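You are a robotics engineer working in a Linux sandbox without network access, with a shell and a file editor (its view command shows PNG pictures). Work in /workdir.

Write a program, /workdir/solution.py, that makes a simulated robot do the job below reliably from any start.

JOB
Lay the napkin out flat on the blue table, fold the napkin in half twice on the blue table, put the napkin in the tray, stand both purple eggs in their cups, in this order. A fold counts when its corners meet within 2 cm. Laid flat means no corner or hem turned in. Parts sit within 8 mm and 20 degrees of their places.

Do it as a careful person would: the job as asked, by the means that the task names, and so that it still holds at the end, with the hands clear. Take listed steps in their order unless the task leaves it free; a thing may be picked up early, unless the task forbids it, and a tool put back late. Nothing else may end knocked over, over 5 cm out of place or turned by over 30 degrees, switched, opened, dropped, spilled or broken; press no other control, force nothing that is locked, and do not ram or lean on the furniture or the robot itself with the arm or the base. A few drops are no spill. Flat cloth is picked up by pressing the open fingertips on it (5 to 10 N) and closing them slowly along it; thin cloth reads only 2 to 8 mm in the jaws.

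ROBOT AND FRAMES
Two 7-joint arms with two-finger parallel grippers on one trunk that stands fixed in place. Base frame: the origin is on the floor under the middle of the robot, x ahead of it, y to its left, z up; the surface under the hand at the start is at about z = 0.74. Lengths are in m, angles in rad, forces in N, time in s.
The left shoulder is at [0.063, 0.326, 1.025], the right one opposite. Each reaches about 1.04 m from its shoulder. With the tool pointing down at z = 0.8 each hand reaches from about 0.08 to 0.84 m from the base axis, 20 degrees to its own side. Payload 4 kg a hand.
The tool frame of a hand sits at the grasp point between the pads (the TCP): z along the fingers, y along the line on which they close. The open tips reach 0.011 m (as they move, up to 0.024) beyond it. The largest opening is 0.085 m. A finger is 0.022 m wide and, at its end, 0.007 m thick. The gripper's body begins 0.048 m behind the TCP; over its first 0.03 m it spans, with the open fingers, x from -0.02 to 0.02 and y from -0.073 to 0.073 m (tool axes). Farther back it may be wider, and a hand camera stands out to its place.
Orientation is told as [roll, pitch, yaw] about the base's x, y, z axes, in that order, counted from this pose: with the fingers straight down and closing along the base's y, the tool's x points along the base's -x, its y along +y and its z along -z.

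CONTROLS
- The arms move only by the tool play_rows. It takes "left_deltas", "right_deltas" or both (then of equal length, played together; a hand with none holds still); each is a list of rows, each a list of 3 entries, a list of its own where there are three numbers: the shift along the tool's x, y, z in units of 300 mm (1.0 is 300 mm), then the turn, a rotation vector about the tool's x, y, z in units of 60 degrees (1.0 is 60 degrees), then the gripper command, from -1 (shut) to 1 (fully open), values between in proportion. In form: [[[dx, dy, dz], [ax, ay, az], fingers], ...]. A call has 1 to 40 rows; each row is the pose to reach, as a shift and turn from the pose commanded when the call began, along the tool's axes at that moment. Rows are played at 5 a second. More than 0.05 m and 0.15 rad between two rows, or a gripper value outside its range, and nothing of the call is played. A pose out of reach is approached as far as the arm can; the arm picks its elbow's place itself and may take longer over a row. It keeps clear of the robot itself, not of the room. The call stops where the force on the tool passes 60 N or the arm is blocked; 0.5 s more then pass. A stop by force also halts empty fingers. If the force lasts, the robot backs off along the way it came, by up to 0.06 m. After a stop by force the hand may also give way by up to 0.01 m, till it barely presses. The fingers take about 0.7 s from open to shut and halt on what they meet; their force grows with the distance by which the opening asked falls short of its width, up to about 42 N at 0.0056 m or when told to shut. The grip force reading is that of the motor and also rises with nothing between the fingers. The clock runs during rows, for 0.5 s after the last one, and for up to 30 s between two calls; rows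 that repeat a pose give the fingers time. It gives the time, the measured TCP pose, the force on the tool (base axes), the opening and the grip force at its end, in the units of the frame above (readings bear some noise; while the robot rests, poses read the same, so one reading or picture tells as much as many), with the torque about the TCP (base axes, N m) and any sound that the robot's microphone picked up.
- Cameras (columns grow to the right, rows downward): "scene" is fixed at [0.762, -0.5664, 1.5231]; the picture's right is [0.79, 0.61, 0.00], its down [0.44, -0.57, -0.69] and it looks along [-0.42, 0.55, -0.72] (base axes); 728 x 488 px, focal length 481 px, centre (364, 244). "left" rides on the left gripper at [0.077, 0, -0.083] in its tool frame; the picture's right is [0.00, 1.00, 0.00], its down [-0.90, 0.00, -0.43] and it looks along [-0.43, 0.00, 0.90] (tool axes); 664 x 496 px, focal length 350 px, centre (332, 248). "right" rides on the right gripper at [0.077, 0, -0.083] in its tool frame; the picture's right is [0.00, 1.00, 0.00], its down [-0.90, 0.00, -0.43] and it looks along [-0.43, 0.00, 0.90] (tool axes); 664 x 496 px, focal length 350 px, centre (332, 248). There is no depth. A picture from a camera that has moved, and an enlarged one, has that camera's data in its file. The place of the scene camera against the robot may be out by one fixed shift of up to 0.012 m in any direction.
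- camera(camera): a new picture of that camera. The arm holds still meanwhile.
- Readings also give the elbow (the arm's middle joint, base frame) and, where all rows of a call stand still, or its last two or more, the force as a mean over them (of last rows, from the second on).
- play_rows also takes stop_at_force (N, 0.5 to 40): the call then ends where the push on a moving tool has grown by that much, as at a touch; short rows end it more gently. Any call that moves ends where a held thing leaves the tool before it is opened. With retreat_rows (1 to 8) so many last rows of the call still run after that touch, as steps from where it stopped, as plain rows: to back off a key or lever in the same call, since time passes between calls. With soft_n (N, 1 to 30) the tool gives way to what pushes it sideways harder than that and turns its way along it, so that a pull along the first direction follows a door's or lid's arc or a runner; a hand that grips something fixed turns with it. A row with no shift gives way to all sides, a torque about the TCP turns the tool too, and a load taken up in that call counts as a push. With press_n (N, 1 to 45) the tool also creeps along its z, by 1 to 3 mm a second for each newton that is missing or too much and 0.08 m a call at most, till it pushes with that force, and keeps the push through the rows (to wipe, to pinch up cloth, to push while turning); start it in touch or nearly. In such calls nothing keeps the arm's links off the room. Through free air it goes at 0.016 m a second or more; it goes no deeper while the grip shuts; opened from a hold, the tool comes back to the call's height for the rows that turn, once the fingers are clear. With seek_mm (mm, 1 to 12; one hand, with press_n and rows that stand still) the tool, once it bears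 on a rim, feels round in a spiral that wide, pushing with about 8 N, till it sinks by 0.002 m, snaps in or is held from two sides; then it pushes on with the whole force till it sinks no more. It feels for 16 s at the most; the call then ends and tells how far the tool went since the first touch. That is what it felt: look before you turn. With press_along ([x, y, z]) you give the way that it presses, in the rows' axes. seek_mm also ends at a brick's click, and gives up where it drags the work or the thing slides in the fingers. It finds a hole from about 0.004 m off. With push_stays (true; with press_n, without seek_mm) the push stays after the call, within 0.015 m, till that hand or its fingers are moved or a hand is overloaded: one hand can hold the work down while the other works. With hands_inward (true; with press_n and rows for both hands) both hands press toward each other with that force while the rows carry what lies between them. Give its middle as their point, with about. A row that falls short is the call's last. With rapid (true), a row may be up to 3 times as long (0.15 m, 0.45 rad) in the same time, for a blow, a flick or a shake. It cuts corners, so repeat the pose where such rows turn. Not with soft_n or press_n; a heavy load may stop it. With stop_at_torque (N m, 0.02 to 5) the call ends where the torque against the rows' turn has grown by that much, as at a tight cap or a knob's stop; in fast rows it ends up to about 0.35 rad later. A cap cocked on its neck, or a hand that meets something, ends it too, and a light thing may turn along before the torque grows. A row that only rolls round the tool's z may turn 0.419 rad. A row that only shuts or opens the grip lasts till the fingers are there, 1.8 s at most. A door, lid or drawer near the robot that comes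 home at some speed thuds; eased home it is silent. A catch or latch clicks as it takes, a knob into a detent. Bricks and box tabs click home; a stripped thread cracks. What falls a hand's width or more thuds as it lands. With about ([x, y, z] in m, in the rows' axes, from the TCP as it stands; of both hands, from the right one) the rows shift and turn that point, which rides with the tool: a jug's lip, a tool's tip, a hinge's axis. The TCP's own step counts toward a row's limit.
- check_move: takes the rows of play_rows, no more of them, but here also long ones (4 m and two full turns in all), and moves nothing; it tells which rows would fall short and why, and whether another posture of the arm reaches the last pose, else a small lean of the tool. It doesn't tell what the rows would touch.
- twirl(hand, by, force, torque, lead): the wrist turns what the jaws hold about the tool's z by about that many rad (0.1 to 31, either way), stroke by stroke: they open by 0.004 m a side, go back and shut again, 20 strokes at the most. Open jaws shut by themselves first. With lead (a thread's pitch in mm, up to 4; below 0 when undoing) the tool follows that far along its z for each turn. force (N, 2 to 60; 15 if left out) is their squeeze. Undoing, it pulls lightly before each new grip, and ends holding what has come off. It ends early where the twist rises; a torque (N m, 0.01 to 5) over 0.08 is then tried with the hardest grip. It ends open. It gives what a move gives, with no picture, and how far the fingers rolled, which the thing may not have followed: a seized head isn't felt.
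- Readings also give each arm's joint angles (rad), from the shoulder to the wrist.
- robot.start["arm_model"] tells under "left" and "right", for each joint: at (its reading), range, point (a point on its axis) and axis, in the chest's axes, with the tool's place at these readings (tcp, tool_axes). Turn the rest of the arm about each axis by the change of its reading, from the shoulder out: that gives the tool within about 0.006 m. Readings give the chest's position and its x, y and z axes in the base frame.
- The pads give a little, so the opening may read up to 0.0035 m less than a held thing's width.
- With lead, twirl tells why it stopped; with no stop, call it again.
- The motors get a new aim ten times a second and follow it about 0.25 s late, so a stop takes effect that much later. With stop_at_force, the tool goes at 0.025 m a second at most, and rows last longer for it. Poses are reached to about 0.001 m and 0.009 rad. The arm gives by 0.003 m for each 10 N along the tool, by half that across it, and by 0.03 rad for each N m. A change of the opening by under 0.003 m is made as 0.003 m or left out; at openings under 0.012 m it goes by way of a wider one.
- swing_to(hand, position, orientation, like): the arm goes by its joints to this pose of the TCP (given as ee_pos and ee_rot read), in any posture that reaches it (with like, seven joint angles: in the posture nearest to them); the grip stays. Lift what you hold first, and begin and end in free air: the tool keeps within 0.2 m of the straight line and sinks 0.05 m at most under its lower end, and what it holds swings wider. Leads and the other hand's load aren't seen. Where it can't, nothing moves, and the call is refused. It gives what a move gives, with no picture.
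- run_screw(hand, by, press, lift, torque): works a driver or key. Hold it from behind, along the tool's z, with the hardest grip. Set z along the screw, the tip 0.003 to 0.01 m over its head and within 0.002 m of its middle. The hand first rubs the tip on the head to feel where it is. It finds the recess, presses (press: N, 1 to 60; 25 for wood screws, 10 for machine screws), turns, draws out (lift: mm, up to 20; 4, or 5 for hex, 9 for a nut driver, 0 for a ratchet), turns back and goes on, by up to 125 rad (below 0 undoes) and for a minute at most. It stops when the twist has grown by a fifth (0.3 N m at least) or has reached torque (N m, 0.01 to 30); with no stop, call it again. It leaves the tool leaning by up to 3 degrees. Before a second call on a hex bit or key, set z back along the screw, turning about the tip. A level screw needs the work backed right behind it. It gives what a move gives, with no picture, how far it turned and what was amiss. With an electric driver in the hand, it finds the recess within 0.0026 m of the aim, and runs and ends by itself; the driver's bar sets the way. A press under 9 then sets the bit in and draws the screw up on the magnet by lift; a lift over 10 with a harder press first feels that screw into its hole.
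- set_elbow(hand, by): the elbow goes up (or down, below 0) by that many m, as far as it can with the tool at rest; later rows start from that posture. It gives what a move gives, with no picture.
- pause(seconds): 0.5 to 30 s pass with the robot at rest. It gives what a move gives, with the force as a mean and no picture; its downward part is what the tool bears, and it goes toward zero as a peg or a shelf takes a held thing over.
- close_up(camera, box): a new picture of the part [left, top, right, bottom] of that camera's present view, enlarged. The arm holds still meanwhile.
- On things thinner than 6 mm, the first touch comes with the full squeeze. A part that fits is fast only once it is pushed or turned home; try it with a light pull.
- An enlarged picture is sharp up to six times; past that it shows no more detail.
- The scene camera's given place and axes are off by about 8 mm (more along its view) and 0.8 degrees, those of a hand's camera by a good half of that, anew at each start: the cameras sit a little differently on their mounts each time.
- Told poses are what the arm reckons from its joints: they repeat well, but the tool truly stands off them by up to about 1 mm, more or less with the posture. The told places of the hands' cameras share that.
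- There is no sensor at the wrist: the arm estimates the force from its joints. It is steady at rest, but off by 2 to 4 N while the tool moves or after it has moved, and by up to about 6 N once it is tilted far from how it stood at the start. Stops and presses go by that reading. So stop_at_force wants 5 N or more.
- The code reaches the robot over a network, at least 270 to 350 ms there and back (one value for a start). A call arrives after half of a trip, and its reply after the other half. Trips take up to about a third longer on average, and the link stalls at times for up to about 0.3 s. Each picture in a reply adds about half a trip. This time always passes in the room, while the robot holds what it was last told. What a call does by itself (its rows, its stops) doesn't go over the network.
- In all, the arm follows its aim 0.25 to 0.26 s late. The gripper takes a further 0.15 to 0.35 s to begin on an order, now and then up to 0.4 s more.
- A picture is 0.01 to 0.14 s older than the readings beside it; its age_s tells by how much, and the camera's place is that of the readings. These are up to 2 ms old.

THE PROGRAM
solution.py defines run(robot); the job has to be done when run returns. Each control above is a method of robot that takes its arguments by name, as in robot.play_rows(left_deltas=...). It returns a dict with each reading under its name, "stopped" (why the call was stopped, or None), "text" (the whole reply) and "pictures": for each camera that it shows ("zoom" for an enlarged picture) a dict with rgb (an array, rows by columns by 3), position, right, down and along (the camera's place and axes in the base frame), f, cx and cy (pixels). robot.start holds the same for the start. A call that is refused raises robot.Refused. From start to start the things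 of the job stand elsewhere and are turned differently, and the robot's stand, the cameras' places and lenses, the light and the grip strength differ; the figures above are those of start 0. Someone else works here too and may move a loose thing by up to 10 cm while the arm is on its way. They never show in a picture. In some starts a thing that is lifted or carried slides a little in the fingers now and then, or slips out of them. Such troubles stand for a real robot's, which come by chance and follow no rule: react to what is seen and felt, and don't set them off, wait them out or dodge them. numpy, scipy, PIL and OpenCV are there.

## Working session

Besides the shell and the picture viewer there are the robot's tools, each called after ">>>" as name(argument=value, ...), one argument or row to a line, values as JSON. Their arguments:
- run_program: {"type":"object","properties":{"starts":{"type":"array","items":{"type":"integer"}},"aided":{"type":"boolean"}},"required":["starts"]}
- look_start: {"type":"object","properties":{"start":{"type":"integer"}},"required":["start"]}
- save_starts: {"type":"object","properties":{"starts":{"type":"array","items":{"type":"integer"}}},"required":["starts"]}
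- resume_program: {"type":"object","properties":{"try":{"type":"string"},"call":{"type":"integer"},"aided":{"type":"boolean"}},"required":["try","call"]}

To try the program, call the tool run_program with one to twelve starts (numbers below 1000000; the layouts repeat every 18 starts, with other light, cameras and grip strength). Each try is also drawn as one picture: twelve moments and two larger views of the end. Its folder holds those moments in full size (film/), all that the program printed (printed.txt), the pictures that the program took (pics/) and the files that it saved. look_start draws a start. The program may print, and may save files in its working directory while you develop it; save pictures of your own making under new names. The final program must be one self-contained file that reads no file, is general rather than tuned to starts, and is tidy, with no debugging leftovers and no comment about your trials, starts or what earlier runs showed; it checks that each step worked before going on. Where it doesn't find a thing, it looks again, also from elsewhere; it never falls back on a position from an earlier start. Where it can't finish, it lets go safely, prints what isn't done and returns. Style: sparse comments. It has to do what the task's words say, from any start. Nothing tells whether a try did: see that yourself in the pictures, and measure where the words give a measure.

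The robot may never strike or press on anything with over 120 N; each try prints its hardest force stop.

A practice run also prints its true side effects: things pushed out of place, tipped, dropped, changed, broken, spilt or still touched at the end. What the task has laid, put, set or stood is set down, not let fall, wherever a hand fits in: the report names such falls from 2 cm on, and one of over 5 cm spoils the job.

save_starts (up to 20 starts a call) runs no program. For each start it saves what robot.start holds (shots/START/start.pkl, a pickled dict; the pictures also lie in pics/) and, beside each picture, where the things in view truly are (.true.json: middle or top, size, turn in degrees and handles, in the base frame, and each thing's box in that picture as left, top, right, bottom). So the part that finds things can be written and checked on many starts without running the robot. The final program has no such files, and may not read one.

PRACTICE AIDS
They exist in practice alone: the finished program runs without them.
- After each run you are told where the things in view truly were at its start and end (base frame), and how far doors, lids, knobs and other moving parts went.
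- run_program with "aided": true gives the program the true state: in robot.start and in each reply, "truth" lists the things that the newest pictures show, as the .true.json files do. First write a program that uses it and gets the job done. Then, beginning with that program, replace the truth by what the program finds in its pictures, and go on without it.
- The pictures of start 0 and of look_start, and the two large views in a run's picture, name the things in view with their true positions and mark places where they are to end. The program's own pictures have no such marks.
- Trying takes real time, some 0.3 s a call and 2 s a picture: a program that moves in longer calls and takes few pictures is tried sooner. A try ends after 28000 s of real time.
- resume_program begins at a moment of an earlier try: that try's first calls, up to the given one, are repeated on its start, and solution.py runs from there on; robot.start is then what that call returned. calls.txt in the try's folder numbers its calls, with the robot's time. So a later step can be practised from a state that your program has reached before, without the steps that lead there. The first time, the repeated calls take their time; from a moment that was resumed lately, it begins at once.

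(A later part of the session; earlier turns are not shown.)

```bash
cd /workdir/dev; cat job.py
```

```text
class GiveUp(Exception):
    pass


Grip = namedtuple("Grip", "pose inward turn")
Hold = namedtuple("Hold", "p inward corner slant")
SIGN = {"left": 1, "right": -1}
OTHER = {"left": "right", "right": "left"}
CLOTH_Z = TABLE + 0.001
HELD = 0.0008
BITE = (-0.006, 0.037)
INSET = 0.03
FAR = np.array([1.0, 0.0])
PATIENCE = 2000


def on_table(hand, p):
    """The pose within reach, leaning if it can so that both fingertips stay level."""
    level = in_reach(hand, p, heading(p.yaw))
    return grounded(level if level and np.linalg.norm(level.lean) < 0.8 else reachable(hand, p))


def awkward(p):
    """How ill the pose suits a pinch: by its lean, by uneven fingertips and by a low camera."""
    return (2 * max(np.linalg.norm(p.lean) - 0.3, 0) + 30 * max(abs(p.rot[2, 1]) - 0.07, 0)
            + 200 * max(0.05 - (p.rot @ EYE)[2], 0))


def grip_at(hand, point, inward, bite=BITE, then=None, tilt=0.0):
    """A pinch with the fingers that far inward of the point, and room in the wrist to face another way then."""
    tip = v3(point + inward * np.mean(bite), CLOTH_Z)
    turn = 0 if then is None else np.clip(wrap(angle(then) - angle(inward)), -1.7, 1.7)
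    p = on_table(hand, pose(tip, fit_yaw(hand, tip, angle(inward) - PI / 2, turn), bite[1] - bite[0]))
    return Grip(p.but(lean=p.lean - tilt * inward), inward, turn)


def room(poses):
    """The gap between the two hands, each taken as a few balls."""
    balls = [[(p.back(d).tip, r) for d, r in ((0.03, 0.035), (0.1, 0.055), (0.17, 0.05), (0.25, 0.06), (0.33, 0.07))]
             + [(p.tip + p.rot @ EYE, 0.04)] for p in poses.values()]
    return min(dist(p, q) - r - s for p, r in balls[0] for q, s in balls[1]) if len(balls) == 2 else 1


def outward(hand, hold, way):
    """Which way the held edge faces once the napkin is laid."""
    return heading(hold.slant) * (way, SIGN[hand])


def spread_grips(holds, way):
    return {h: grip_at(h, k.p, k.inward, BITE, -outward(h, k, way), 0.04) for h, k in holds.items()}


def hem_stretches(cloth):
    """Stretches of the outline, anticlockwise, that may be one hem: worth, length, and the holds at either end."""
    line, n = cloth.line, len(cloth.line)
    hull = cv2.convexHull(line.astype(np.float32))
    dents = np.array([cv2.pointPolygonTest(hull, p, True) for p in line.tolist()])

    def smooth(i, run):
        return -40 * dents.take(i + np.arange(run), mode="wrap").max()

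    def plain(i):
        return [Hold(*cloth.edge(line[i % n]), None, 0)]

    def by(k, lead, side):
        across = unit(lead + side)
        return [Hold(*cloth.edge(k.p + INSET * lead), k.p, 0), Hold(*cloth.edge(k.p + INSET * side), k.p, PI / 2),
                Hold(k.p + INSET * across, across, k.p, PI / 4)]

    corners = [k for k in cloth.points() if k.match > 0.6]
    for k in corners:
        i = cloth.index(k.p)
        yield 1.5 + smooth(i, 270), 0.23, by(k, k.a, k.b), plain(i + 270)
        yield 1.5 + smooth(i - 270, 270), 0.23, plain(i - 270), by(k, k.b, k.a)
        for m in corners:
            run = (cloth.index(m.p) - i) % n
            if abs(k.kind - m.kind) == 1 or 320 < run < 1100 * dist(k.p, m.p) < 400:
                yield 3 if 250 < run < 420 else 1.5, SIDE - 2 * INSET, by(k, k.a, k.b), by(m, m.b, m.a)
    if cloth.area > 0.8 * SIDE ** 2:
        frame = cloth.frame()
        for p, q in zip(frame, np.roll(frame, -1, 0)):
            ends = [[Hold(*cloth.edge(r), None, 0)] for r in (p + INSET * unit(q - p), q - INSET * unit(q - p))]
            yield 2.9 - 20 * (cloth.gap(p) + cloth.gap(q)), min(dist(ends[0][0].p, ends[1][0].p), SIDE - 2 * INSET), *ends
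    for i in range(0, n, 40):
        yield smooth(i, 240), 0.22, plain(i), plain(i + 240)


def best_holds(cloth, spent, clear):
    """Where the hands should take the napkin, how far apart to draw them, and whether to lay it along x or against it."""
    options = []
    for worth, span, firsts, seconds in hem_stretches(cloth):
        for first, second, way in itertools.product(firsts, seconds, (1, -1)):
            holds = dict(zip(HANDS, (second, first)[::way]))
            chord, (dx, dy) = dist(first.p, second.p), holds["left"].p - holds["right"].p
            if dy < (0.03 if dx < 0 else 0.1) or not all(cloth.true[cloth.index(k.p)] and clear(k.p) for k in holds.values()):
                continue
            poses = {h: g.pose for h, g in spread_grips(holds, way).items()}
            score = worth + 4 * chord - abs(dx) - 0.5 * (bool(first.slant) + bool(second.slant)) - sum(map(awkward, poses.values()))
            score -= 0.8 * sum(dist(holds["left"].p, p) + dist(holds["right"].p, q) < 0.1 for p, q in spent)
            if room(poses) > 0.01:
                options.append((score, holds, max(span - 0.005, min(chord, 0.26)) - 0.018 * (bool(first.slant) + bool(second.slant)), way))
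    return max(options, key=lambda option: option[0])[1:] if options else None


class Job:
    def __init__(self, robot):
        self.arms = Arms(robot)

    # Looking

    def survey(self):
        """Finds the tray and the cups, and from the cups how the hand cameras really sit."""
        A = self.arms
        first = A.robot.start["pictures"]["right"]
        A.swing("right", pose([0.45, -0.28, 1.02], PI, OPEN))
        A.swing("left", pose([0.45, 0.26, 1.02], PI, OPEN))
        for aim in ((0.48, -0.18), (0.58, -0.18), (0.38, -0.18), (0.48, -0.35), (0.48, 0.0)):
            A.travel({"right": aimed("right", v3(aim, RIM), 0.68, lean=(-0.3, 0))})
            wide = A.shot("right")
            tray = find_tray(wide)
            cups = tray and find_cups(wide, tray[0], 0.15)
            if cups is not None:
                break
        else:
            raise GiveUp("the tray with the cups was not found")
        for _ in range(3):
            views = []
            for hand in ("right", "left"):
                if hand == "left":
                    A.travel({"right": pose([0.4, cups[0, 1] - 0.4, 1.0], PI - 0.5, OPEN)})
                straight = angle(cups[0] - SHOULDER[hand][:2]) + PI
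                for far, turn, aside in ((0.45, 0, 0.13), (0.45, 0, -0.13), (0.4, 1.2, 0), (0.2, 1.2, 0), (0.2, -1.2, 0), (0.4, -1.2, 0)):
                    yaw = straight + turn
                    A.travel({hand: aimed(hand, v3(cups.mean(0) + aside * perp(heading(yaw)), CUP_TOP), far, yaw)})
                    pic = A.shot(hand)
                    seen = find_cups(pic, cups.mean(0), 0.04)
                    log("cups", hand, far, seen)  #D
                    if seen is not None:
                        views.append((hand, pic, seen))
            A.travel({"left": pose([0.45, cups[0, 1] + 0.4, 1.05], PI, OPEN)})
            if all(sum(v[0] == h for v in views) >= 4 for h in HANDS):
                mount, cups, misfit = calibrate(views)
                log("calib", A.reply["time"], mount["left"], mount["right"], cups, float(misfit))  #D
                if misfit < 5:
                    break
        else:
            raise GiveUp("the hand cameras could not be checked on the cups")
        A.mount, self.cups = mount, cups
        self.tray, self.tray_way = find_tray(corrected(wide, mount["right"])) or tray
        log("tray", self.tray, self.tray_way)  #D
        self.edge = self.tray[0] - 0.195
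        self.site = np.array([max(self.edge + 0.04, 0.31) + SIDE / 2, self.tray[1] + 0.38])

    def over_tray(self, xy, margin):
        off = xy - self.tray
        return (abs(off @ self.tray_way) < TRAY[0] / 2 + margin) & (abs(off @ perp(self.tray_way)) < TRAY[1] / 2 + margin)

    def cloth_in(self, pic, lo, hi, near=None):
        plan = Plan(pic, lo, hi, CLOTH_Z)
        x, y = plan.grid.transpose(2, 0, 1)
        return find_cloth(plan, ~self.over_tray(plan.grid, 0.016) & (x > self.edge + 0.005) & (y < self.tray[1] + 0.735), near)

    def rest(self, hand):
        y = self.site[1] + (0.35 if hand == "left" else -0.42)
        return pose([0.42, y, 1.0], fit_yaw(hand, [0.42, y], PI, 0, 2 * PI), OPEN)

    def overview(self, aim=None, hand="left", busy=False):
        """The whole napkin from above; with busy, the other hand stays where it is."""
        A = self.arms
        aim, cloth = self.site if aim is None else aim, None
        for elsewhere in ((0.15, 0), (0, 0.2), (0, -0.2), (-0.1, 0)):
            goals = {hand: aimed(hand, v3(aim, TABLE), 0.66, lean=(-0.3, 0))}
            A.travel(goals if busy else {**goals, OTHER[hand]: self.rest(OTHER[hand])})
            cloth = self.cloth_in(A.shot(hand), aim - 0.35, aim + 0.35)
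            report("overview", A, cloth)  #D
            if cloth and (cloth.whole or busy or dist(cloth.middle, aim) < 0.03):
                break
            aim = cloth.middle if cloth else self.site + elsewhere
        if not cloth:
            raise GiveUp("the napkin was not found")
        return cloth

    def close_looks(self, grips, points):
        """The napkin round each point, seen from just over the grip there."""
        A = self.arms
        views = {h: aimed(h, v3(p, TABLE), 0.21, grips[h].pose.yaw, grips[h].pose.lean) for h, p in points.items()}
        if room(views) < 0.01:
            views = {h: g.pose.back(0.12).but(width=OPEN) for h, g in grips.items()}
        A.travel(views)
        return {h: self.cloth_in(A.shot(h), p - 0.09, p + 0.09, p) for h, p in points.items()}

    def confirmed(self, holds, grips):
        """The holds as they look from close by, or None if the napkin is no longer there."""
        fresh = {}
        for h, cloth in self.close_looks(grips, {h: k.p + 0.01 * k.inward for h, k in holds.items()}).items():
            k = holds[h]
            if not cloth or cloth.gap(k.p if k.corner is None else k.corner) > 0.025:
                return None
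            same = [c.p - k.corner for c in cloth.points() if k.corner is not None and dist(c.p, k.corner) < 0.02 and c.match > 0.6]
            p = k.p + sum(same[:1])
            fresh[h] = k._replace(p=p if k.slant else cloth.edge(p)[0])
        return fresh

    # Handling cloth

    def pinch(self, grips, tries, least=None, most=0.02, step=0.006, press=7):
        """Presses the open fingertips down and shuts them; tells whether all hold cloth.

        Each try says how much wider the outer and the inner finger start, and whether the outer one does the closing alone."""
        A = self.arms
        todo = grips
        for k, (outer, inner, sweep) in enumerate(tries):
            poses = {h: g.pose.moved(v3(g.inward) * (inner - outer) / 2).but(width=g.pose.width + outer + inner) for h, g in todo.items()}
            if k:
                self.stroke({h: -tries[k - 1][2] * g.inward for h, g in todo.items()}, max(p.width for p in poses.values()))
            if not A.travel({h: p.back(0.04) for h, p in poses.items()}, ({h: p.back(0.005) for h, p in poses.items()}, 0.03), height=0.78):
                return False
            now = dict(A.at)
            wide = max(p.width for p in poses.values())
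            parts = [1] * 4 + list(np.linspace(1, 0.015 / wide, round(wide / step) - 1)) + [0] * 3
            A.play([{h: now[h].but(width=now[h].width * f).moved(v3(g.inward) * sweep * now[h].width / 2 * (1 - f)) for h, g in todo.items()}
                    for f in parts], press_n=press)
            log("  pinch", A.reply["time"], [(h, np.round(A.at[h].lean, 2).tolist(), round(A.at[h].yaw, 2), A.width(h)) for h in todo])  #D
            todo = {h: g for h, g in grips.items() if not (least[h] if least else HELD) < A.width(h) < most}
            if not todo:
                return True
        return False

    def holding(self, hands=HANDS):
        return all(HELD < self.arms.width(h) < 0.02 for h in hands)

    def carry(self, *legs, **kw):
        """Goes through the legs, also after one hand has lost the cloth; tells whether all hands still hold it."""
        A = self.arms
        hands = list(legs[0][0])
        rows = A.route(*legs)
        for _ in range(4):
            if A.play(rows, **kw) or "left the tool" not in (A.reply["stopped"] or ""):
                break
            log("  lost", [A.width(h) for h in hands])  #D
            if all(A.width(h) < HELD for h in hands):
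                break
            i = min(range(len(rows)), key=lambda i: dist(rows[i][hands[0]].tip, A.at[hands[0]].tip))
            rows = between(A.at, rows[i]) + rows[i + 1:]
        return not A.reply["stopped"] and self.holding(hands)

    def let_go(self, hands=HANDS, width=0.05):
        A = self.arms
        height = max(A.at[h].tip[2] * self.holding([h]) for h in hands)
        if height > 0.78:
            ahead = max(self.edge + 0.2 - min(A.at[h].tip[0] for h in hands), 0) if height > 0.95 else 0
            over = {h: A.at[h].moved((ahead, 0, 0)) for h in hands}
            A.go({h: reachable(h, p) for h, p in over.items()}, ({h: reachable(h, p.but(tip=v3(p.tip, 0.765))) for h, p in over.items()}, 0.025))
        now = {h: A.at[h].but(width=max(width, A.at[h].width)) for h in hands}
        A.play([now] * 3 + between(now, {h: p.back(0.06) for h, p in now.items()}, 0.025))

    def stroke(self, ways, width=OPEN):
        """Presses the shut fingers down and opens them: one stays, the other strokes the cloth the given way."""
        now = dict(self.arms.at)
        self.arms.play([{h: now[h].but(width=width * f).moved(v3(way) * width / 2 * f) for h, way in ways.items()}
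                        for f in [0] * 4 + list(np.linspace(0.15, 1, 9)) + [1]], press_n=6)

    def sweep(self, starts, way, tilt=0.03):
        """Sets the fingers down shut at the starts and sweeps from there, with the moving finger a little raised."""
        A = self.arms
        starts = {h: p.but(lean=p.lean - tilt * way) for h, p in starts.items()}
        A.go(({h: A.at[h].but(tip=v3(A.at[h].tip, TABLE + 0.045)) for h in starts}, 0.02),
             ({h: p.moved(0.04 * UP) for h, p in starts.items()}, 0.02, 5), (starts, 0.015))
        self.stroke({h: way for h in starts})
        self.let_go(starts)

    # Laying flat

    def draw_apart(self, span):
        """Lifts the held cloth a little and draws the hands that far apart, or until it is taut; gives how far they are."""
        A = self.arms
        self.carry(({h: reachable(h, A.at[h].moved(0.06 * UP)) for h in HANDS}, 0.02))
        chord = A.at["left"].tip - A.at["right"].tip
        more = span - np.linalg.norm(chord)
        if more > 0.005 and self.holding():
            self.carry(({h: reachable(h, A.at[h].moved(SIGN[h] * unit(chord) * more / 2)) for h in HANDS}, 0.005), stop_at_force=12)
            if A.reply["stopped"] and self.holding():
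                return dist(A.at["left"].tip, A.at["right"].tip) - 0.015
        return span

    def spread(self, holds, grips, span, way, turn_over, flap=0.0):
        """Hangs the napkin from both hands and lays it down, trailing, along x or against it."""
        A = self.arms
        forward = -way if turn_over else way
        end = self.site[0] + forward * (SIDE / 2 - BITE[1] - flap)

        def at(back, z):
            back, z = (back - flap, z - flap) if z > 0.8 else (back, z)
            row = {h: pose([end - forward * back, self.site[1] + SIGN[h] * span / 2, z], g.pose.yaw + g.turn, 0) for h, g in grips.items()}
            return {h: on_table(h, p) if z < 0.8 else reachable(h, p) for h, p in row.items()}

        while room(at(0.25, 1.13)) < 0.01:
            span += 0.01
        span = self.draw_apart(span)
        if room(at(0.25, 1.13)) < 0.01 or not any(self.holding([h]) for h in HANDS):
            return
        top = at(0.39, 1.085)
        lift = [(at(0.25, 1.13), 0.04), (top, 0.02), (top, 1, 5)]
        lay = [(at(0.37, 1.07), 0.025), (at(0.27, 1.035), 0.025), (at(0.025, 0.765), 0.025), (at(0, TABLE + 0.004), 0.012)]
        held = self.carry(*lift, *lay)
        if held and turn_over:
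            A.play([{h: A.at[h].but(width=OPEN) for h in HANDS}] * 3)
            self.sweep(at(0.03 + flap, TABLE + 0.004), np.array([forward, 0]))
        elif held:
            self.stroke({h: outward(h, k, way) for h, k in holds.items()}, 0.06)
        log("  laid", A.reply["time"], way, span, held, turn_over)  #D

    def at_corners(self, cloth):
        """For the near and for the far pair of corners, the ways inward and a function for poses on them."""
        frame = cloth.frame()
        first = min(range(4), key=lambda i: frame[i] @ (1, -1))
        for pair in ((first, first + 1), (first - 1, first - 2)):
            corners = {h: frame[i % 4] for h, i in zip(HANDS, pair)}
            inward = {h: unit(cloth.middle - p) for h, p in corners.items()}
            yield inward, lambda within, z: {h: on_table(h, pose(v3(p + inward[h] * within, TABLE + z), fit_yaw(h, p, angle(inward[h]) + PI / 2), 0))
                                             for h, p in corners.items()}

    def stroke_corners(self, cloth):
        for inward, at in self.at_corners(cloth):
            self.arms.travel(at(0.092, 0.04), (at(0.092, 0.004), 0.015), height=0.79)
            self.stroke({h: -way for h, way in inward.items()})
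            self.arms.go({h: self.arms.at[h].back(0.045) for h in HANDS})

    def press_corners(self, cloth):
        A = self.arms
        for _, at in self.at_corners(cloth):
            A.travel(at(0.065, 0.03), (at(0.045, 0.007), 0.012), (at(0.014, 0.004), 0.008), height=0.79)
            A.play([dict(A.at)] * 5, press_n=6)
            A.go({h: A.at[h].back(0.05) for h in HANDS})

    def slide(self, cloth):
        """Draws the flat napkin under two fingertips to where both hands reach its far hem and the tray is clear; tells whether it did."""
        A = self.arms
        goal = np.array([max(self.edge + 0.02, 0.31) + SIDE / 2, self.site[1] - 0.015])
        f = begun_at(cloth.frame(), FAR)
        dx, dy = goal - f.mean(0)
        far = {h: grip_at(h, p, -FAR).pose for h, p in (("left", f[1]), ("right", f[0] + (0, INSET)))}
        if dx < 0.02 and abs(dy) < 0.025 and all(abs(p.lean[0]) < 0.005 and abs(p.lean[1]) < 0.4 for p in far.values()) or dist(goal, f.mean(0)) < 0.008:
            return False
        ends = dict(zip(HANDS, f[1::-1] if dx > 0.01 else f[2:]))
        starts = {h: p + 0.1 * (cloth.middle - p) * 2 for h, p in ends.items()}
        hem = unit(starts["left"] - starts["right"])

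        def at(z, part):
            spin = Rot.from_rotvec(UP * (PI / 2 - angle(hem)) * part / 2)
            return {h: on_table(h, pose(spin.apply(v3(p - f.mean(0))) + v3(f.mean(0) + part * np.array([dx, dy]), TABLE + z),
                                        fit_yaw(h, p, PI) + (PI / 2 - angle(hem)) * part / 2, 0)) for h, p in starts.items()}

        log("SLIDE", dx, dy, PI / 2 - angle(hem))  #D
        A.travel(at(0.03, 0), (at(0.004, 0), 0.012), height=0.79)
        A.go((at(0.004, 0), 1, 5), (at(0.004, 1), 0.006), press_n=5)
        A.go({h: A.at[h].back(0.05) for h in HANDS})
        return True

    def flatten(self):
        """Gives the four corners of the napkin once it lies flat, or None if it will not."""
        A = self.arms
        aim, spent, turn_over, stuck = self.site + (0.06, 0), [], False, 0
        for _ in range(10):
            cloth = self.overview(aim)
            stuck = stuck + 1 if cloth.area < 0.55 * SIDE ** 2 else 0
            aim, stroked = None, cloth.flat(0.88, 0.3, 0.042, 0.045) and not cloth.flat(0.965, 0.338, 0.008, 0.008)
            if stroked:
                self.stroke_corners(cloth)
                TAG[0] = "stroked"  #D
                cloth = self.overview()
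            if cloth.flat(0.93, 0.325, 0.016, 0.018):
                if self.slide(cloth):
                    TAG[0] = "slid"  #D
                    cloth = self.overview()
                self.press_corners(cloth)
                TAG[0] = "pressed"  #D
                cloth = self.overview()
                if cloth.flat(0.965, 0.338, 0.0105, 0.012):
                    return cloth.frame()
            if A.reply["time"] > VAR.get("limit", 1e9):  #D
                raise GiveUp("time")  #D
            choice = best_holds(cloth, spent, lambda p: not self.over_tray(p, 0.03))
            if not choice or stuck > 3 or A.reply["time"] > PATIENCE:
                break
            holds, span, way = choice
            # What the strokes have not opened is tucked under.
            turn_over = stroked and not turn_over and not any(k.slant for k in holds.values()) and max(map(cloth.gap, cloth.frame())) > 0.0105
            TAG[0] = f"w{way}" + "T" * int(turn_over)  #D
            log("CYCLE", TAG[0], span, *[x for k in holds.values() for x in (k.p, "-CDS"[(k.corner is not None) + round(k.slant / (PI / 4))])])  #D
            spent.append([k.p for k in holds.values()])
            holds = self.confirmed(holds, spread_grips(holds, way))
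            if holds:
                grips = spread_grips(holds, way)
                if self.pinch(grips, [(0, 0, 1), (0, 0.02, 0), (0, 0.035, 0)]):
                    self.spread(holds, grips, span, way, turn_over)
                    spent = [[A.at[h].tip[:2] for h in HANDS]]
                self.let_go()
        return None

    # Folding

    def flip(self, starts, goals, least):
        """Takes the hem at the starts over to the goals on the opposite hem; tells whether it got there."""
        A = self.arms
        along = unit(sum(goals.values()) - sum(starts.values()))
        bite = VAR.get("bite", 0.038)
        grips = {h: grip_at(h, p, along, (-0.005, bite)) for h, p in starts.items()}

        def over(t, z, more=0.0, width=0.0):
            shifts = {h: along * ((bite + 0.005) / 2 + more) + (goals[h] - starts[h] - (2 * bite - 0.008) * along) * t for h in starts}
            return {h: reachable(h, g.pose.moved(v3(shifts[h], z - 0.001)).but(width=width)) for h, g in grips.items()}

        tilted = {h: g._replace(pose=g.pose.but(lean=g.pose.lean - 0.05 * along)) for h, g in grips.items()}
        if not (self.pinch(tilted, [(0, 0, 1)], least) and self.carry((over(0.08, 0.04), 0.025), (over(0.2, 0.08), 0.025), (over(0.2, 0.08), 1, 2))
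                and all(A.width(h) > least[h] for h in starts)):
            log("  missed", [A.width(h) for h in starts])  #D
            A.go((over(0, 0.004), 0.015))
            self.stroke({h: -along for h in starts}, 0.06)
            self.let_go(starts)
            return False
        arc = [(over(t, z), 0.025) for t, z in ((0.3, 0.095), (0.5, 0.11), (0.75, 0.085), (0.9, 0.045))]
        if not self.carry(*arc, (over(1, 0.01), 0.015)):
            self.let_go(starts)
            return False
        pair("carried", A, True)  #D
        if VAR["wipe"]:
            # The rear finger pushes over the hem that stood in the jaws.
            A.go((over(1, 0.01, 0, 0.022), 1, 1), (over(1, 0.009, 0, 0.022), 1, 3), (over(1, 0.008, bite + 0.003, 0.022), 0.007))
            pair("opened", A, True)  #D
            A.go((over(1, 0.008, bite - 0.009, 0.022), 0.007))
            A.play([{h: A.at[h] for h in starts}] * 5, press_n=6)
            self.let_go(starts, 0)
        else:
            A.play([{h: A.at[h].but(width=OPEN) for h in starts}] * 3)
            pair("opened", A, True)  #D
            self.sweep({h: on_table(h, pose(v3(goals[h] - along * 0.06, TABLE + 0.004), g.pose.yaw, 0)) for h, g in grips.items()}, along, 0.1)
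        pair("swept", A, True)  #D
        return True

    def press_down(self, corners, inward, z):
        """Slides the shut fingers out over the corners, just above them, and presses them down."""
        A = self.arms

        def at(within, up):
            return {h: on_table(h, pose(v3(p + inward[h] * within, TABLE + z + up), fit_yaw(h, p, angle(inward[h]) + PI / 2), 0)) for h, p in corners.items()}

        A.travel(at(0.08, 0.035), (at(0.07, 0.003), 0.012), (at(0.02, 0), 0.008), height=0.79)
        A.play([{h: A.at[h] for h in corners}] * 5, press_n=6)
        A.go({h: A.at[h].back(0.05) for h in corners})
        pair("pressed", A, True)  #D

    def fold_once(self, square):
        """Turns the far half over onto the near half."""
        f = begun_at(square, FAR)
        hem = unit(f[1] - f[0])
        mark(self.arms, f[3], unit(f[3] - f[0]), [(f[0], f[3]), (f[1], f[2])])  #D
        inset = min((0.06, 0.045, 0.03), key=lambda d: max(awkward(grip_at("right", f[0] + d * hem, -FAR).pose), 0.4))
        starts, goals = ({"left": p - 0.06 * hem, "right": q + inset * hem} for p, q in (f[1::-1], f[2:]))
        if self.flip(starts, goals, dict.fromkeys(HANDS, HELD)):
            self.press_down({"left": f[2], "right": f[3]}, {"left": unit(f[0] - f[2]), "right": unit(f[1] - f[3])}, 0.008)

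    def fold_twice(self, f, within):
        """Turns the right end of the doubled napkin over onto its left end, held that far within the open side."""
        self.arms.travel({"right": self.rest("right")})
        across = unit(f[0] + f[1] - f[2] - f[3])
        mark(self.arms, f[2], unit(f[2] - f[3]), None)  #D
        if self.flip({"left": f[3] + within * across}, {"left": f[2] + within * across}, {"left": 0.0022}):
            self.press_down({"left": f[2]}, {"left": unit(across + unit(f[3] - f[2]))}, 0.012)

    def folded(self):
        """Looks how often the napkin is folded with its corners meeting; gives that, or None, and its frame from the first crease on."""
        TAG[0] = "folded"  #D
        cloth = self.overview()
        gaps("FOLD", self.arms)  #D
        return cloth.folds(FAR), cloth

    def open_up(self, cloth):
        """Hangs a napkin that is folded once from its top layer, and lays it down on its other face; tells whether it got hold."""
        frame = cloth.facing(FAR)
        along = unit(frame[3] - frame[2])
        inward, holds, grips = perp(along), {}, {}
        for h, corner in zip(HANDS, frame[2:]):
            point = corner + SIGN[h] * INSET * along
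            places = point + np.mgrid[22:37, -22:-7].reshape(2, -1).T @ np.array([inward, along]) / 1000
            depth = (cloth.weave(places, inward, along, 2)[1] - point) @ inward
            holds[h] = Hold(point, inward, None, 0)
            grips[h] = grip_at(h, point, inward, (depth - 0.001, depth + 2 * CHECK + 0.001), -outward(h, holds[h], -1))
        held = self.pinch(grips, [(0, 0, 0), (0.001, 0.001, 0), (0.001 - CHECK, 0.001 + CHECK, 0)], most=0.0028, step=0.004)
        if held:
            self.spread(holds, grips, SIDE - 2 * INSET - 0.005, -1, True, 0.021)
        self.let_go()
        return held

    def shake_out(self, cloth):
        """Hangs the napkin from the top layer near its open corner, and lays it down trailing."""
        A = self.arms
        corner = cloth.line[np.argmax(cloth.line @ heading(2.36))]
        inward = unit(cloth.middle - corner)
        grip = grip_at("left", corner + 0.048 * inward if cloth.true[cloth.index(corner)] else cloth.middle, inward, (-0.017, 0.017))
        grip = grip._replace(pose=grip.pose.moved((TRAY_FLOOR - TABLE) * UP))

        def at(t, z):
            return {"left": reachable("left", pose(v3(self.site + t * heading(0.85), z), grip.pose.yaw, 0))}

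        A.travel({"right": self.rest("right")})
        if self.pinch({"left": grip}, [(w, w, 0) for w in (0, 0.005, 0.013)]):
            up = [({"left": reachable("left", A.at["left"].moved(z * UP))}, step) for z, step in ((0.06, 0.02), (0.44, 0.04))]
            self.carry(*up, (at(-0.2, 1.2), 0.03), (at(-0.2, 1.2), 1, 4), (at(-0.1, 1.12), 0.03), (at(0.17, 0.78), 0.03), (at(0.2, 0.75), 0.015))
        self.let_go(["left"])

    def undo(self, cloth):
        if cloth.area < 0.6 * SIDE ** 2 and not (cloth.doubled(FAR) and self.open_up(cloth)):
            self.shake_out(cloth)

    def fold_napkin(self):
        """Gives the napkin once it lies folded twice; begins anew where a fold does not come out right."""
        while self.arms.reply["time"] < PATIENCE:
            square = self.flatten()
            if square is not None:
                VAR.update(VAR["one"])  #D
                log("VARIANT", VAR["one"])  #D
                self.fold_once(square)
            folds, cloth = self.folded()
            if VAR.pop("redo", 0):  #D
                folds = None  #D
            for within in (0.075, 0.055, 0.09):
                if folds == 1 and square is not None:
                    VAR.update(VAR["two"])  #D
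                    log("VARIANT", VAR["two"])  #D
                    self.fold_twice(cloth.facing(FAR), within)
                    folds, cloth = self.folded()
            if folds == 2 and square is not None:
                return cloth
            log("REDO", self.arms.reply["time"])  #D
            self.undo(cloth)
        raise GiveUp("the napkin would not fold with its corners meeting")
```

```bash
cd /workdir/dev; cat job2.py
```

```text
    # The tray

    def look_at_tray(self):
        """The napkin as it shows in the tray, if it does; finds the tray anew."""
        A = self.arms
        TAG[0] = "tray"  #D
        for aside in ((0, 0), (0.1, 0), (0, 0.1), (0, -0.1)):
            A.travel({"right": aimed("right", v3(self.tray + aside, RIM), 0.62, lean=(-0.25, 0)), "left": self.rest("left")})
            pic = A.shot("right")
            tray = find_tray(pic)
            if tray:
                self.tray, self.tray_way = tray
                cloth = find_cloth_in_tray(pic, *tray)
                placed(A, cloth, self.tray)  #D
                return cloth
        raise GiveUp("the tray was not found")

    def steer(self, pull, lead):
        """Moves the held tip until the napkin's middle, that far behind it, lies on the tray's."""
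        A = self.arms
        A.travel({"left": aimed("left", v3(self.tray, RIM), 0.55, lean=(-0.15, 0.45))}, height=1.0)
        aside = 0
        for _ in range(3):
            TAG[0] = "steer"  #D
            pic, now = A.shot("left"), A.at["right"]
            cloth = find_cloth_in_tray(pic, self.tray, self.tray_way, now.tip[:2])
            if not cloth:
                break
            off = self.tray - now.tip[:2] - lead * unit(cloth.middle - now.tip[:2])
            held_off(A, off)  #D
            if np.linalg.norm(off) < 0.003 or np.linalg.norm(off) > 0.04:
                break
            # The napkin swings as it follows, so its middle makes only a part of a sideways step.
            step = np.clip(aside + 2 * off @ perp(pull), -0.022, 0.022) - aside
            aside += step
            if not A.go(({"right": now.moved(v3(off @ pull * pull + step * perp(pull))).but(yaw=now.yaw + step / 0.16)}, 0.006, 3)):
                break

    def draw_in(self, cloth):
        """Pinches the napkin's folded tip and draws it over the rim, toward the tray's far right corner."""
        A = self.arms
        f = cloth.facing(FAR)
        inward, pull = unit(f[2] - f[0]), unit(self.tray_way - perp(self.tray_way))
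        point = f[0] + 0.012 * inward
        grips = [grip_at("right", point, heading(angle(inward) + skew), (-0.026, 0.026), heading(angle(-pull) + skew)) for skew in PI / 2 - np.arange(5) * 0.18]
        grip = min(grips, key=lambda g: max(awkward(g.pose) + 100 * abs(g.pose.rot[2, 1]), 0.4))
        lead = dist(grip.pose.tip[:2], f.mean(0))
        end = (lead - 0.008) * heading(-PI / 4 - 0.08)

        def at(xy, z, turn):
            place = self.tray + xy[0] * self.tray_way + xy[1] * perp(self.tray_way)
            return {"right": reachable("right", pose(v3(place, z), grip.pose.yaw + grip.turn + turn, 0))}

        if self.pinch({"right": grip}, [(0, 0, 0), (0.007, 0.007, 0)], press=4):
            if self.carry(({"right": A.at["right"].moved(0.02 * UP)}, 0.012), (at((-0.03, 0.2), 0.765, -0.8), 0.012, 6),
                          (at((-0.04, 0.16), 0.79, -0.8), 0.015), (at((-0.045, 0.05), 0.79, -0.8), 0.015), (at((-0.04, -0.028), 0.775, -0.4), 0.015),
                          (at(end + (-0.028, 0.008), 0.76, 0.1), 0.015), (at(end, 0.751, 0), 0.01)):
                self.steer(pull, lead)
        self.let_go(["right"], 0.04)

    def into_tray(self):
        """Folds the napkin and brings it into the tray; takes it out again if it does not lie well there."""
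        cloth = self.fold_napkin()
        while self.arms.reply["time"] < PATIENCE + 200:
            self.look_at_tray()
            self.draw_in(cloth)
            inside = self.look_at_tray()
            if inside and dist(inside.middle, self.tray) < 0.008 and inside.folds(self.tray_way, 0.155, 0.19) == 2:
                return
            if VAR.get("accept") and inside:  #D
                return log("REJECT")  #D
            folds, cloth = (None, inside) if inside else self.folded()
            if folds != 2:
                self.shake_out(cloth)
                cloth = self.fold_napkin()
        raise GiveUp("the napkin would not go into the tray")

    # Eggs

    def egg_scene(self):
        """Rough places of both eggs, and points on the stand and on the tray's rim."""
        A = self.arms
        A.straighten("right")
        eggs = []
        for aside in ((0.08, -0.13), (0.2, -0.13), (-0.05, -0.13), (0.08, 0.2)):
            aim = self.tray + aside
            A.travel({"right": aimed("right", v3(aim, TABLE), 0.68, lean=(-0.3, 0)), "left": self.rest("left")}, height=0.88)
            pic = A.shot("right")
            if aside == (0.08, -0.13):
                self.tray, self.tray_way = find_tray(pic) or (self.tray, self.tray_way)
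                plan = Plan(pic, aim - 0.35, aim + 0.35, TABLE + 0.008, 0.003)
            eggs += [p for p, _ in find_eggs(pic) if all(dist(p, q) > 0.03 for q in eggs)]
            if len(eggs) >= 2:
                break
        r, g, b = plan.rgb.transpose(2, 0, 1)
        stand = plan.opened(g > 1.35 * np.maximum(r, b), 0.012)
        rim = self.over_tray(plan.grid, 0.002) & ~self.over_tray(plan.grid, -0.008)
        return eggs, [np.insert(plan.grid[stand], 2, TABLE + 0.015, 1), np.insert(plan.grid[rim], 2, RIM, 1)]

    def egg_view(self, near):
        pic = self.arms.shot("right")
        return [(pic["position"], outline) for p, outline in find_eggs(pic, near[2]) if dist(p, near) < 0.025][:1]

    def egg_views(self, near):
        """The egg's outlines from two sides and from above."""
        across = perp(unit((near - SHOULDER["right"])[:2]))
        views = []
        for lean in (0.5, -0.5, 0):
            self.arms.travel({"right": aimed("right", near, 0.26, lean=lean * across - (0.1, 0))}, height=0.86)
            views += self.egg_view(near)
        return views

    def look_at_cups(self):
        A = self.arms
        for far, within in ((0.3, 0.04), (0.55, 0.15), (0.3, 0.04)):
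            near = self.cups.mean(0)
            A.travel({"right": aimed("right", v3(near, CUP_TOP), far, lean=(-0.18, 0))}, height=0.88)
            pic = A.shot("right")
            eggs = [next((cup for cup in self.cups if dist(cup, p[:2]) < 0.009), p) for p, _ in find_eggs(pic)]
            cups = find_cups(pic, near, within, eggs)
            log("cups", cups)  #D
            if cups is not None:
                self.cups = cups
                if dist(cups.mean(0), near) < 0.02 and within < 0.1:
                    return
        raise GiveUp("the cups were not found")

    def move_egg(self, egg, views, cup, tops, others):
        """Takes the egg to the cup in the best way that the arm can do; tells whether there was one."""
        A = self.arms
        rims = [np.insert(c + 0.0235 * WAYS, 2, CUP_TOP, 1) for c in self.cups]
        domes = [np.insert(p[:2] + r * WAYS, 2, SEAT + z, 1) for p in others for r, z in ((0.021, 0.008), (0.016, 0.02), (0.011, 0.026), (0.005, 0.028))]
        relief = Relief(np.vstack(tops + rims + domes))
        options = [(worth - sum(dist(grip.wrist, p.wrist) < 0.02 and abs(grip.yaw - p.yaw) < 0.3 for p in self.tried) - 2 * (z > 0.85), grip, end, z)
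                   for worth, grip, end in ways_to_cup(egg, cup, relief) for z in (0.804, 0.855)]
        options.sort(key=lambda option: -option[0])
        for worth, grip, end, z in options[:40] + options[40::25]:
            across = [{"right": p.but(tip=v3(p.tip, z), width=EGG_SHUT)} for p in (grip, end)]
            path = [row["right"] for row in between(*across, 0.015)]
            if (all(ease(p, relief) > 0 for p in [grip.back(0.04), grip.back(0.08), *path, end.back(0.04), end.back(0.08)])
                    and (z > 0.85 or all(dist(p.tip[:2], q[:2]) > 0.052 for p in path for q in others))):
                approach = A.way_to({"right": grip.back(0.08)}, 0.88)
                log("  try", round(worth, 2), grip.tip, grip.yaw, grip.lean, end.tip, end.yaw, end.lean, z)  #D
                if A.can(*approach, {"right": grip}, *across, {"right": end}):
                    break
        else:
            return False
        self.tried.append(grip)
        A.go(*approach)
        last = self.egg_view(egg.middle)
        seen = last and fit_egg(views + last, egg.middle)
        if not seen or dist(seen.middle, egg.middle) > 0.003 or seen.axis @ egg.axis < 0.95:
            return True
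        if A.go(({"right": grip}, 0.02), stop_at_force=12):
            A.play([{"right": grip.but(width=w)} for w in (0.052, 0.045, EGG_SHUT, EGG_SHUT)])
            log("  grip", A.reply["time"], A.width("right"), A.reply["right_grasp_force"], A.reply["right_joint angles"])  #D
            if A.width("right") > EGG_SHUT + 0.002 and A.go((across[0], 0.012), (across[1], 0.02), (across[1], 1, 2)):
                A.go(({"right": end}, 0.01), stop_at_force=12)
                log("  set", A.reply["time"], A.width("right"), A.force("right"), A.reply["right_joint angles"])  #D
            elif A.width("right") > EGG_SHUT + 0.002:
                A.go((across[0], 0.02), ({"right": grip.but(width=EGG_SHUT)}, 0.012))
            A.play([{"right": A.at["right"].but(width=w)} for w in [0.046] * 8 + [0.052] * 4 + [EGG_OPEN] * 3])
        A.go(({"right": A.at["right"].back(0.08)}, 0.02))
        return True

    def stand_eggs(self):
        self.tried = []
        for _ in range(12):
            places, tops = self.egg_scene()
            self.look_at_cups()
            cup_of = [next((k for k in (0, 1) if dist(p[:2], self.cups[k]) < 0.02), None) for p in places]
            log("EGGS", self.arms.reply["time"], np.array(places), cup_of, egg_truth(self.arms))  #D
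            standing = 0
            for i in sorted(range(len(places)), key=lambda i: (cup_of[i] is None, dist(places[i][:2], self.tray))):
                views = self.egg_views(places[i])
                egg = fit_egg(views, places[i])
                if egg and cup_of[i] is not None and egg.axis[2] > 0.975 and egg.middle[2] < SEAT + 0.004:
                    standing += 1
                elif egg:
                    cup = self.cups[cup_of[i] if cup_of[i] is not None else int(0 in cup_of)]
                    if self.move_egg(egg, views, cup, tops, [p for p in places if p is not places[i]]):
                        break
            if standing == 2:
                return
        raise GiveUp("the eggs would not both stand in their cups")
```

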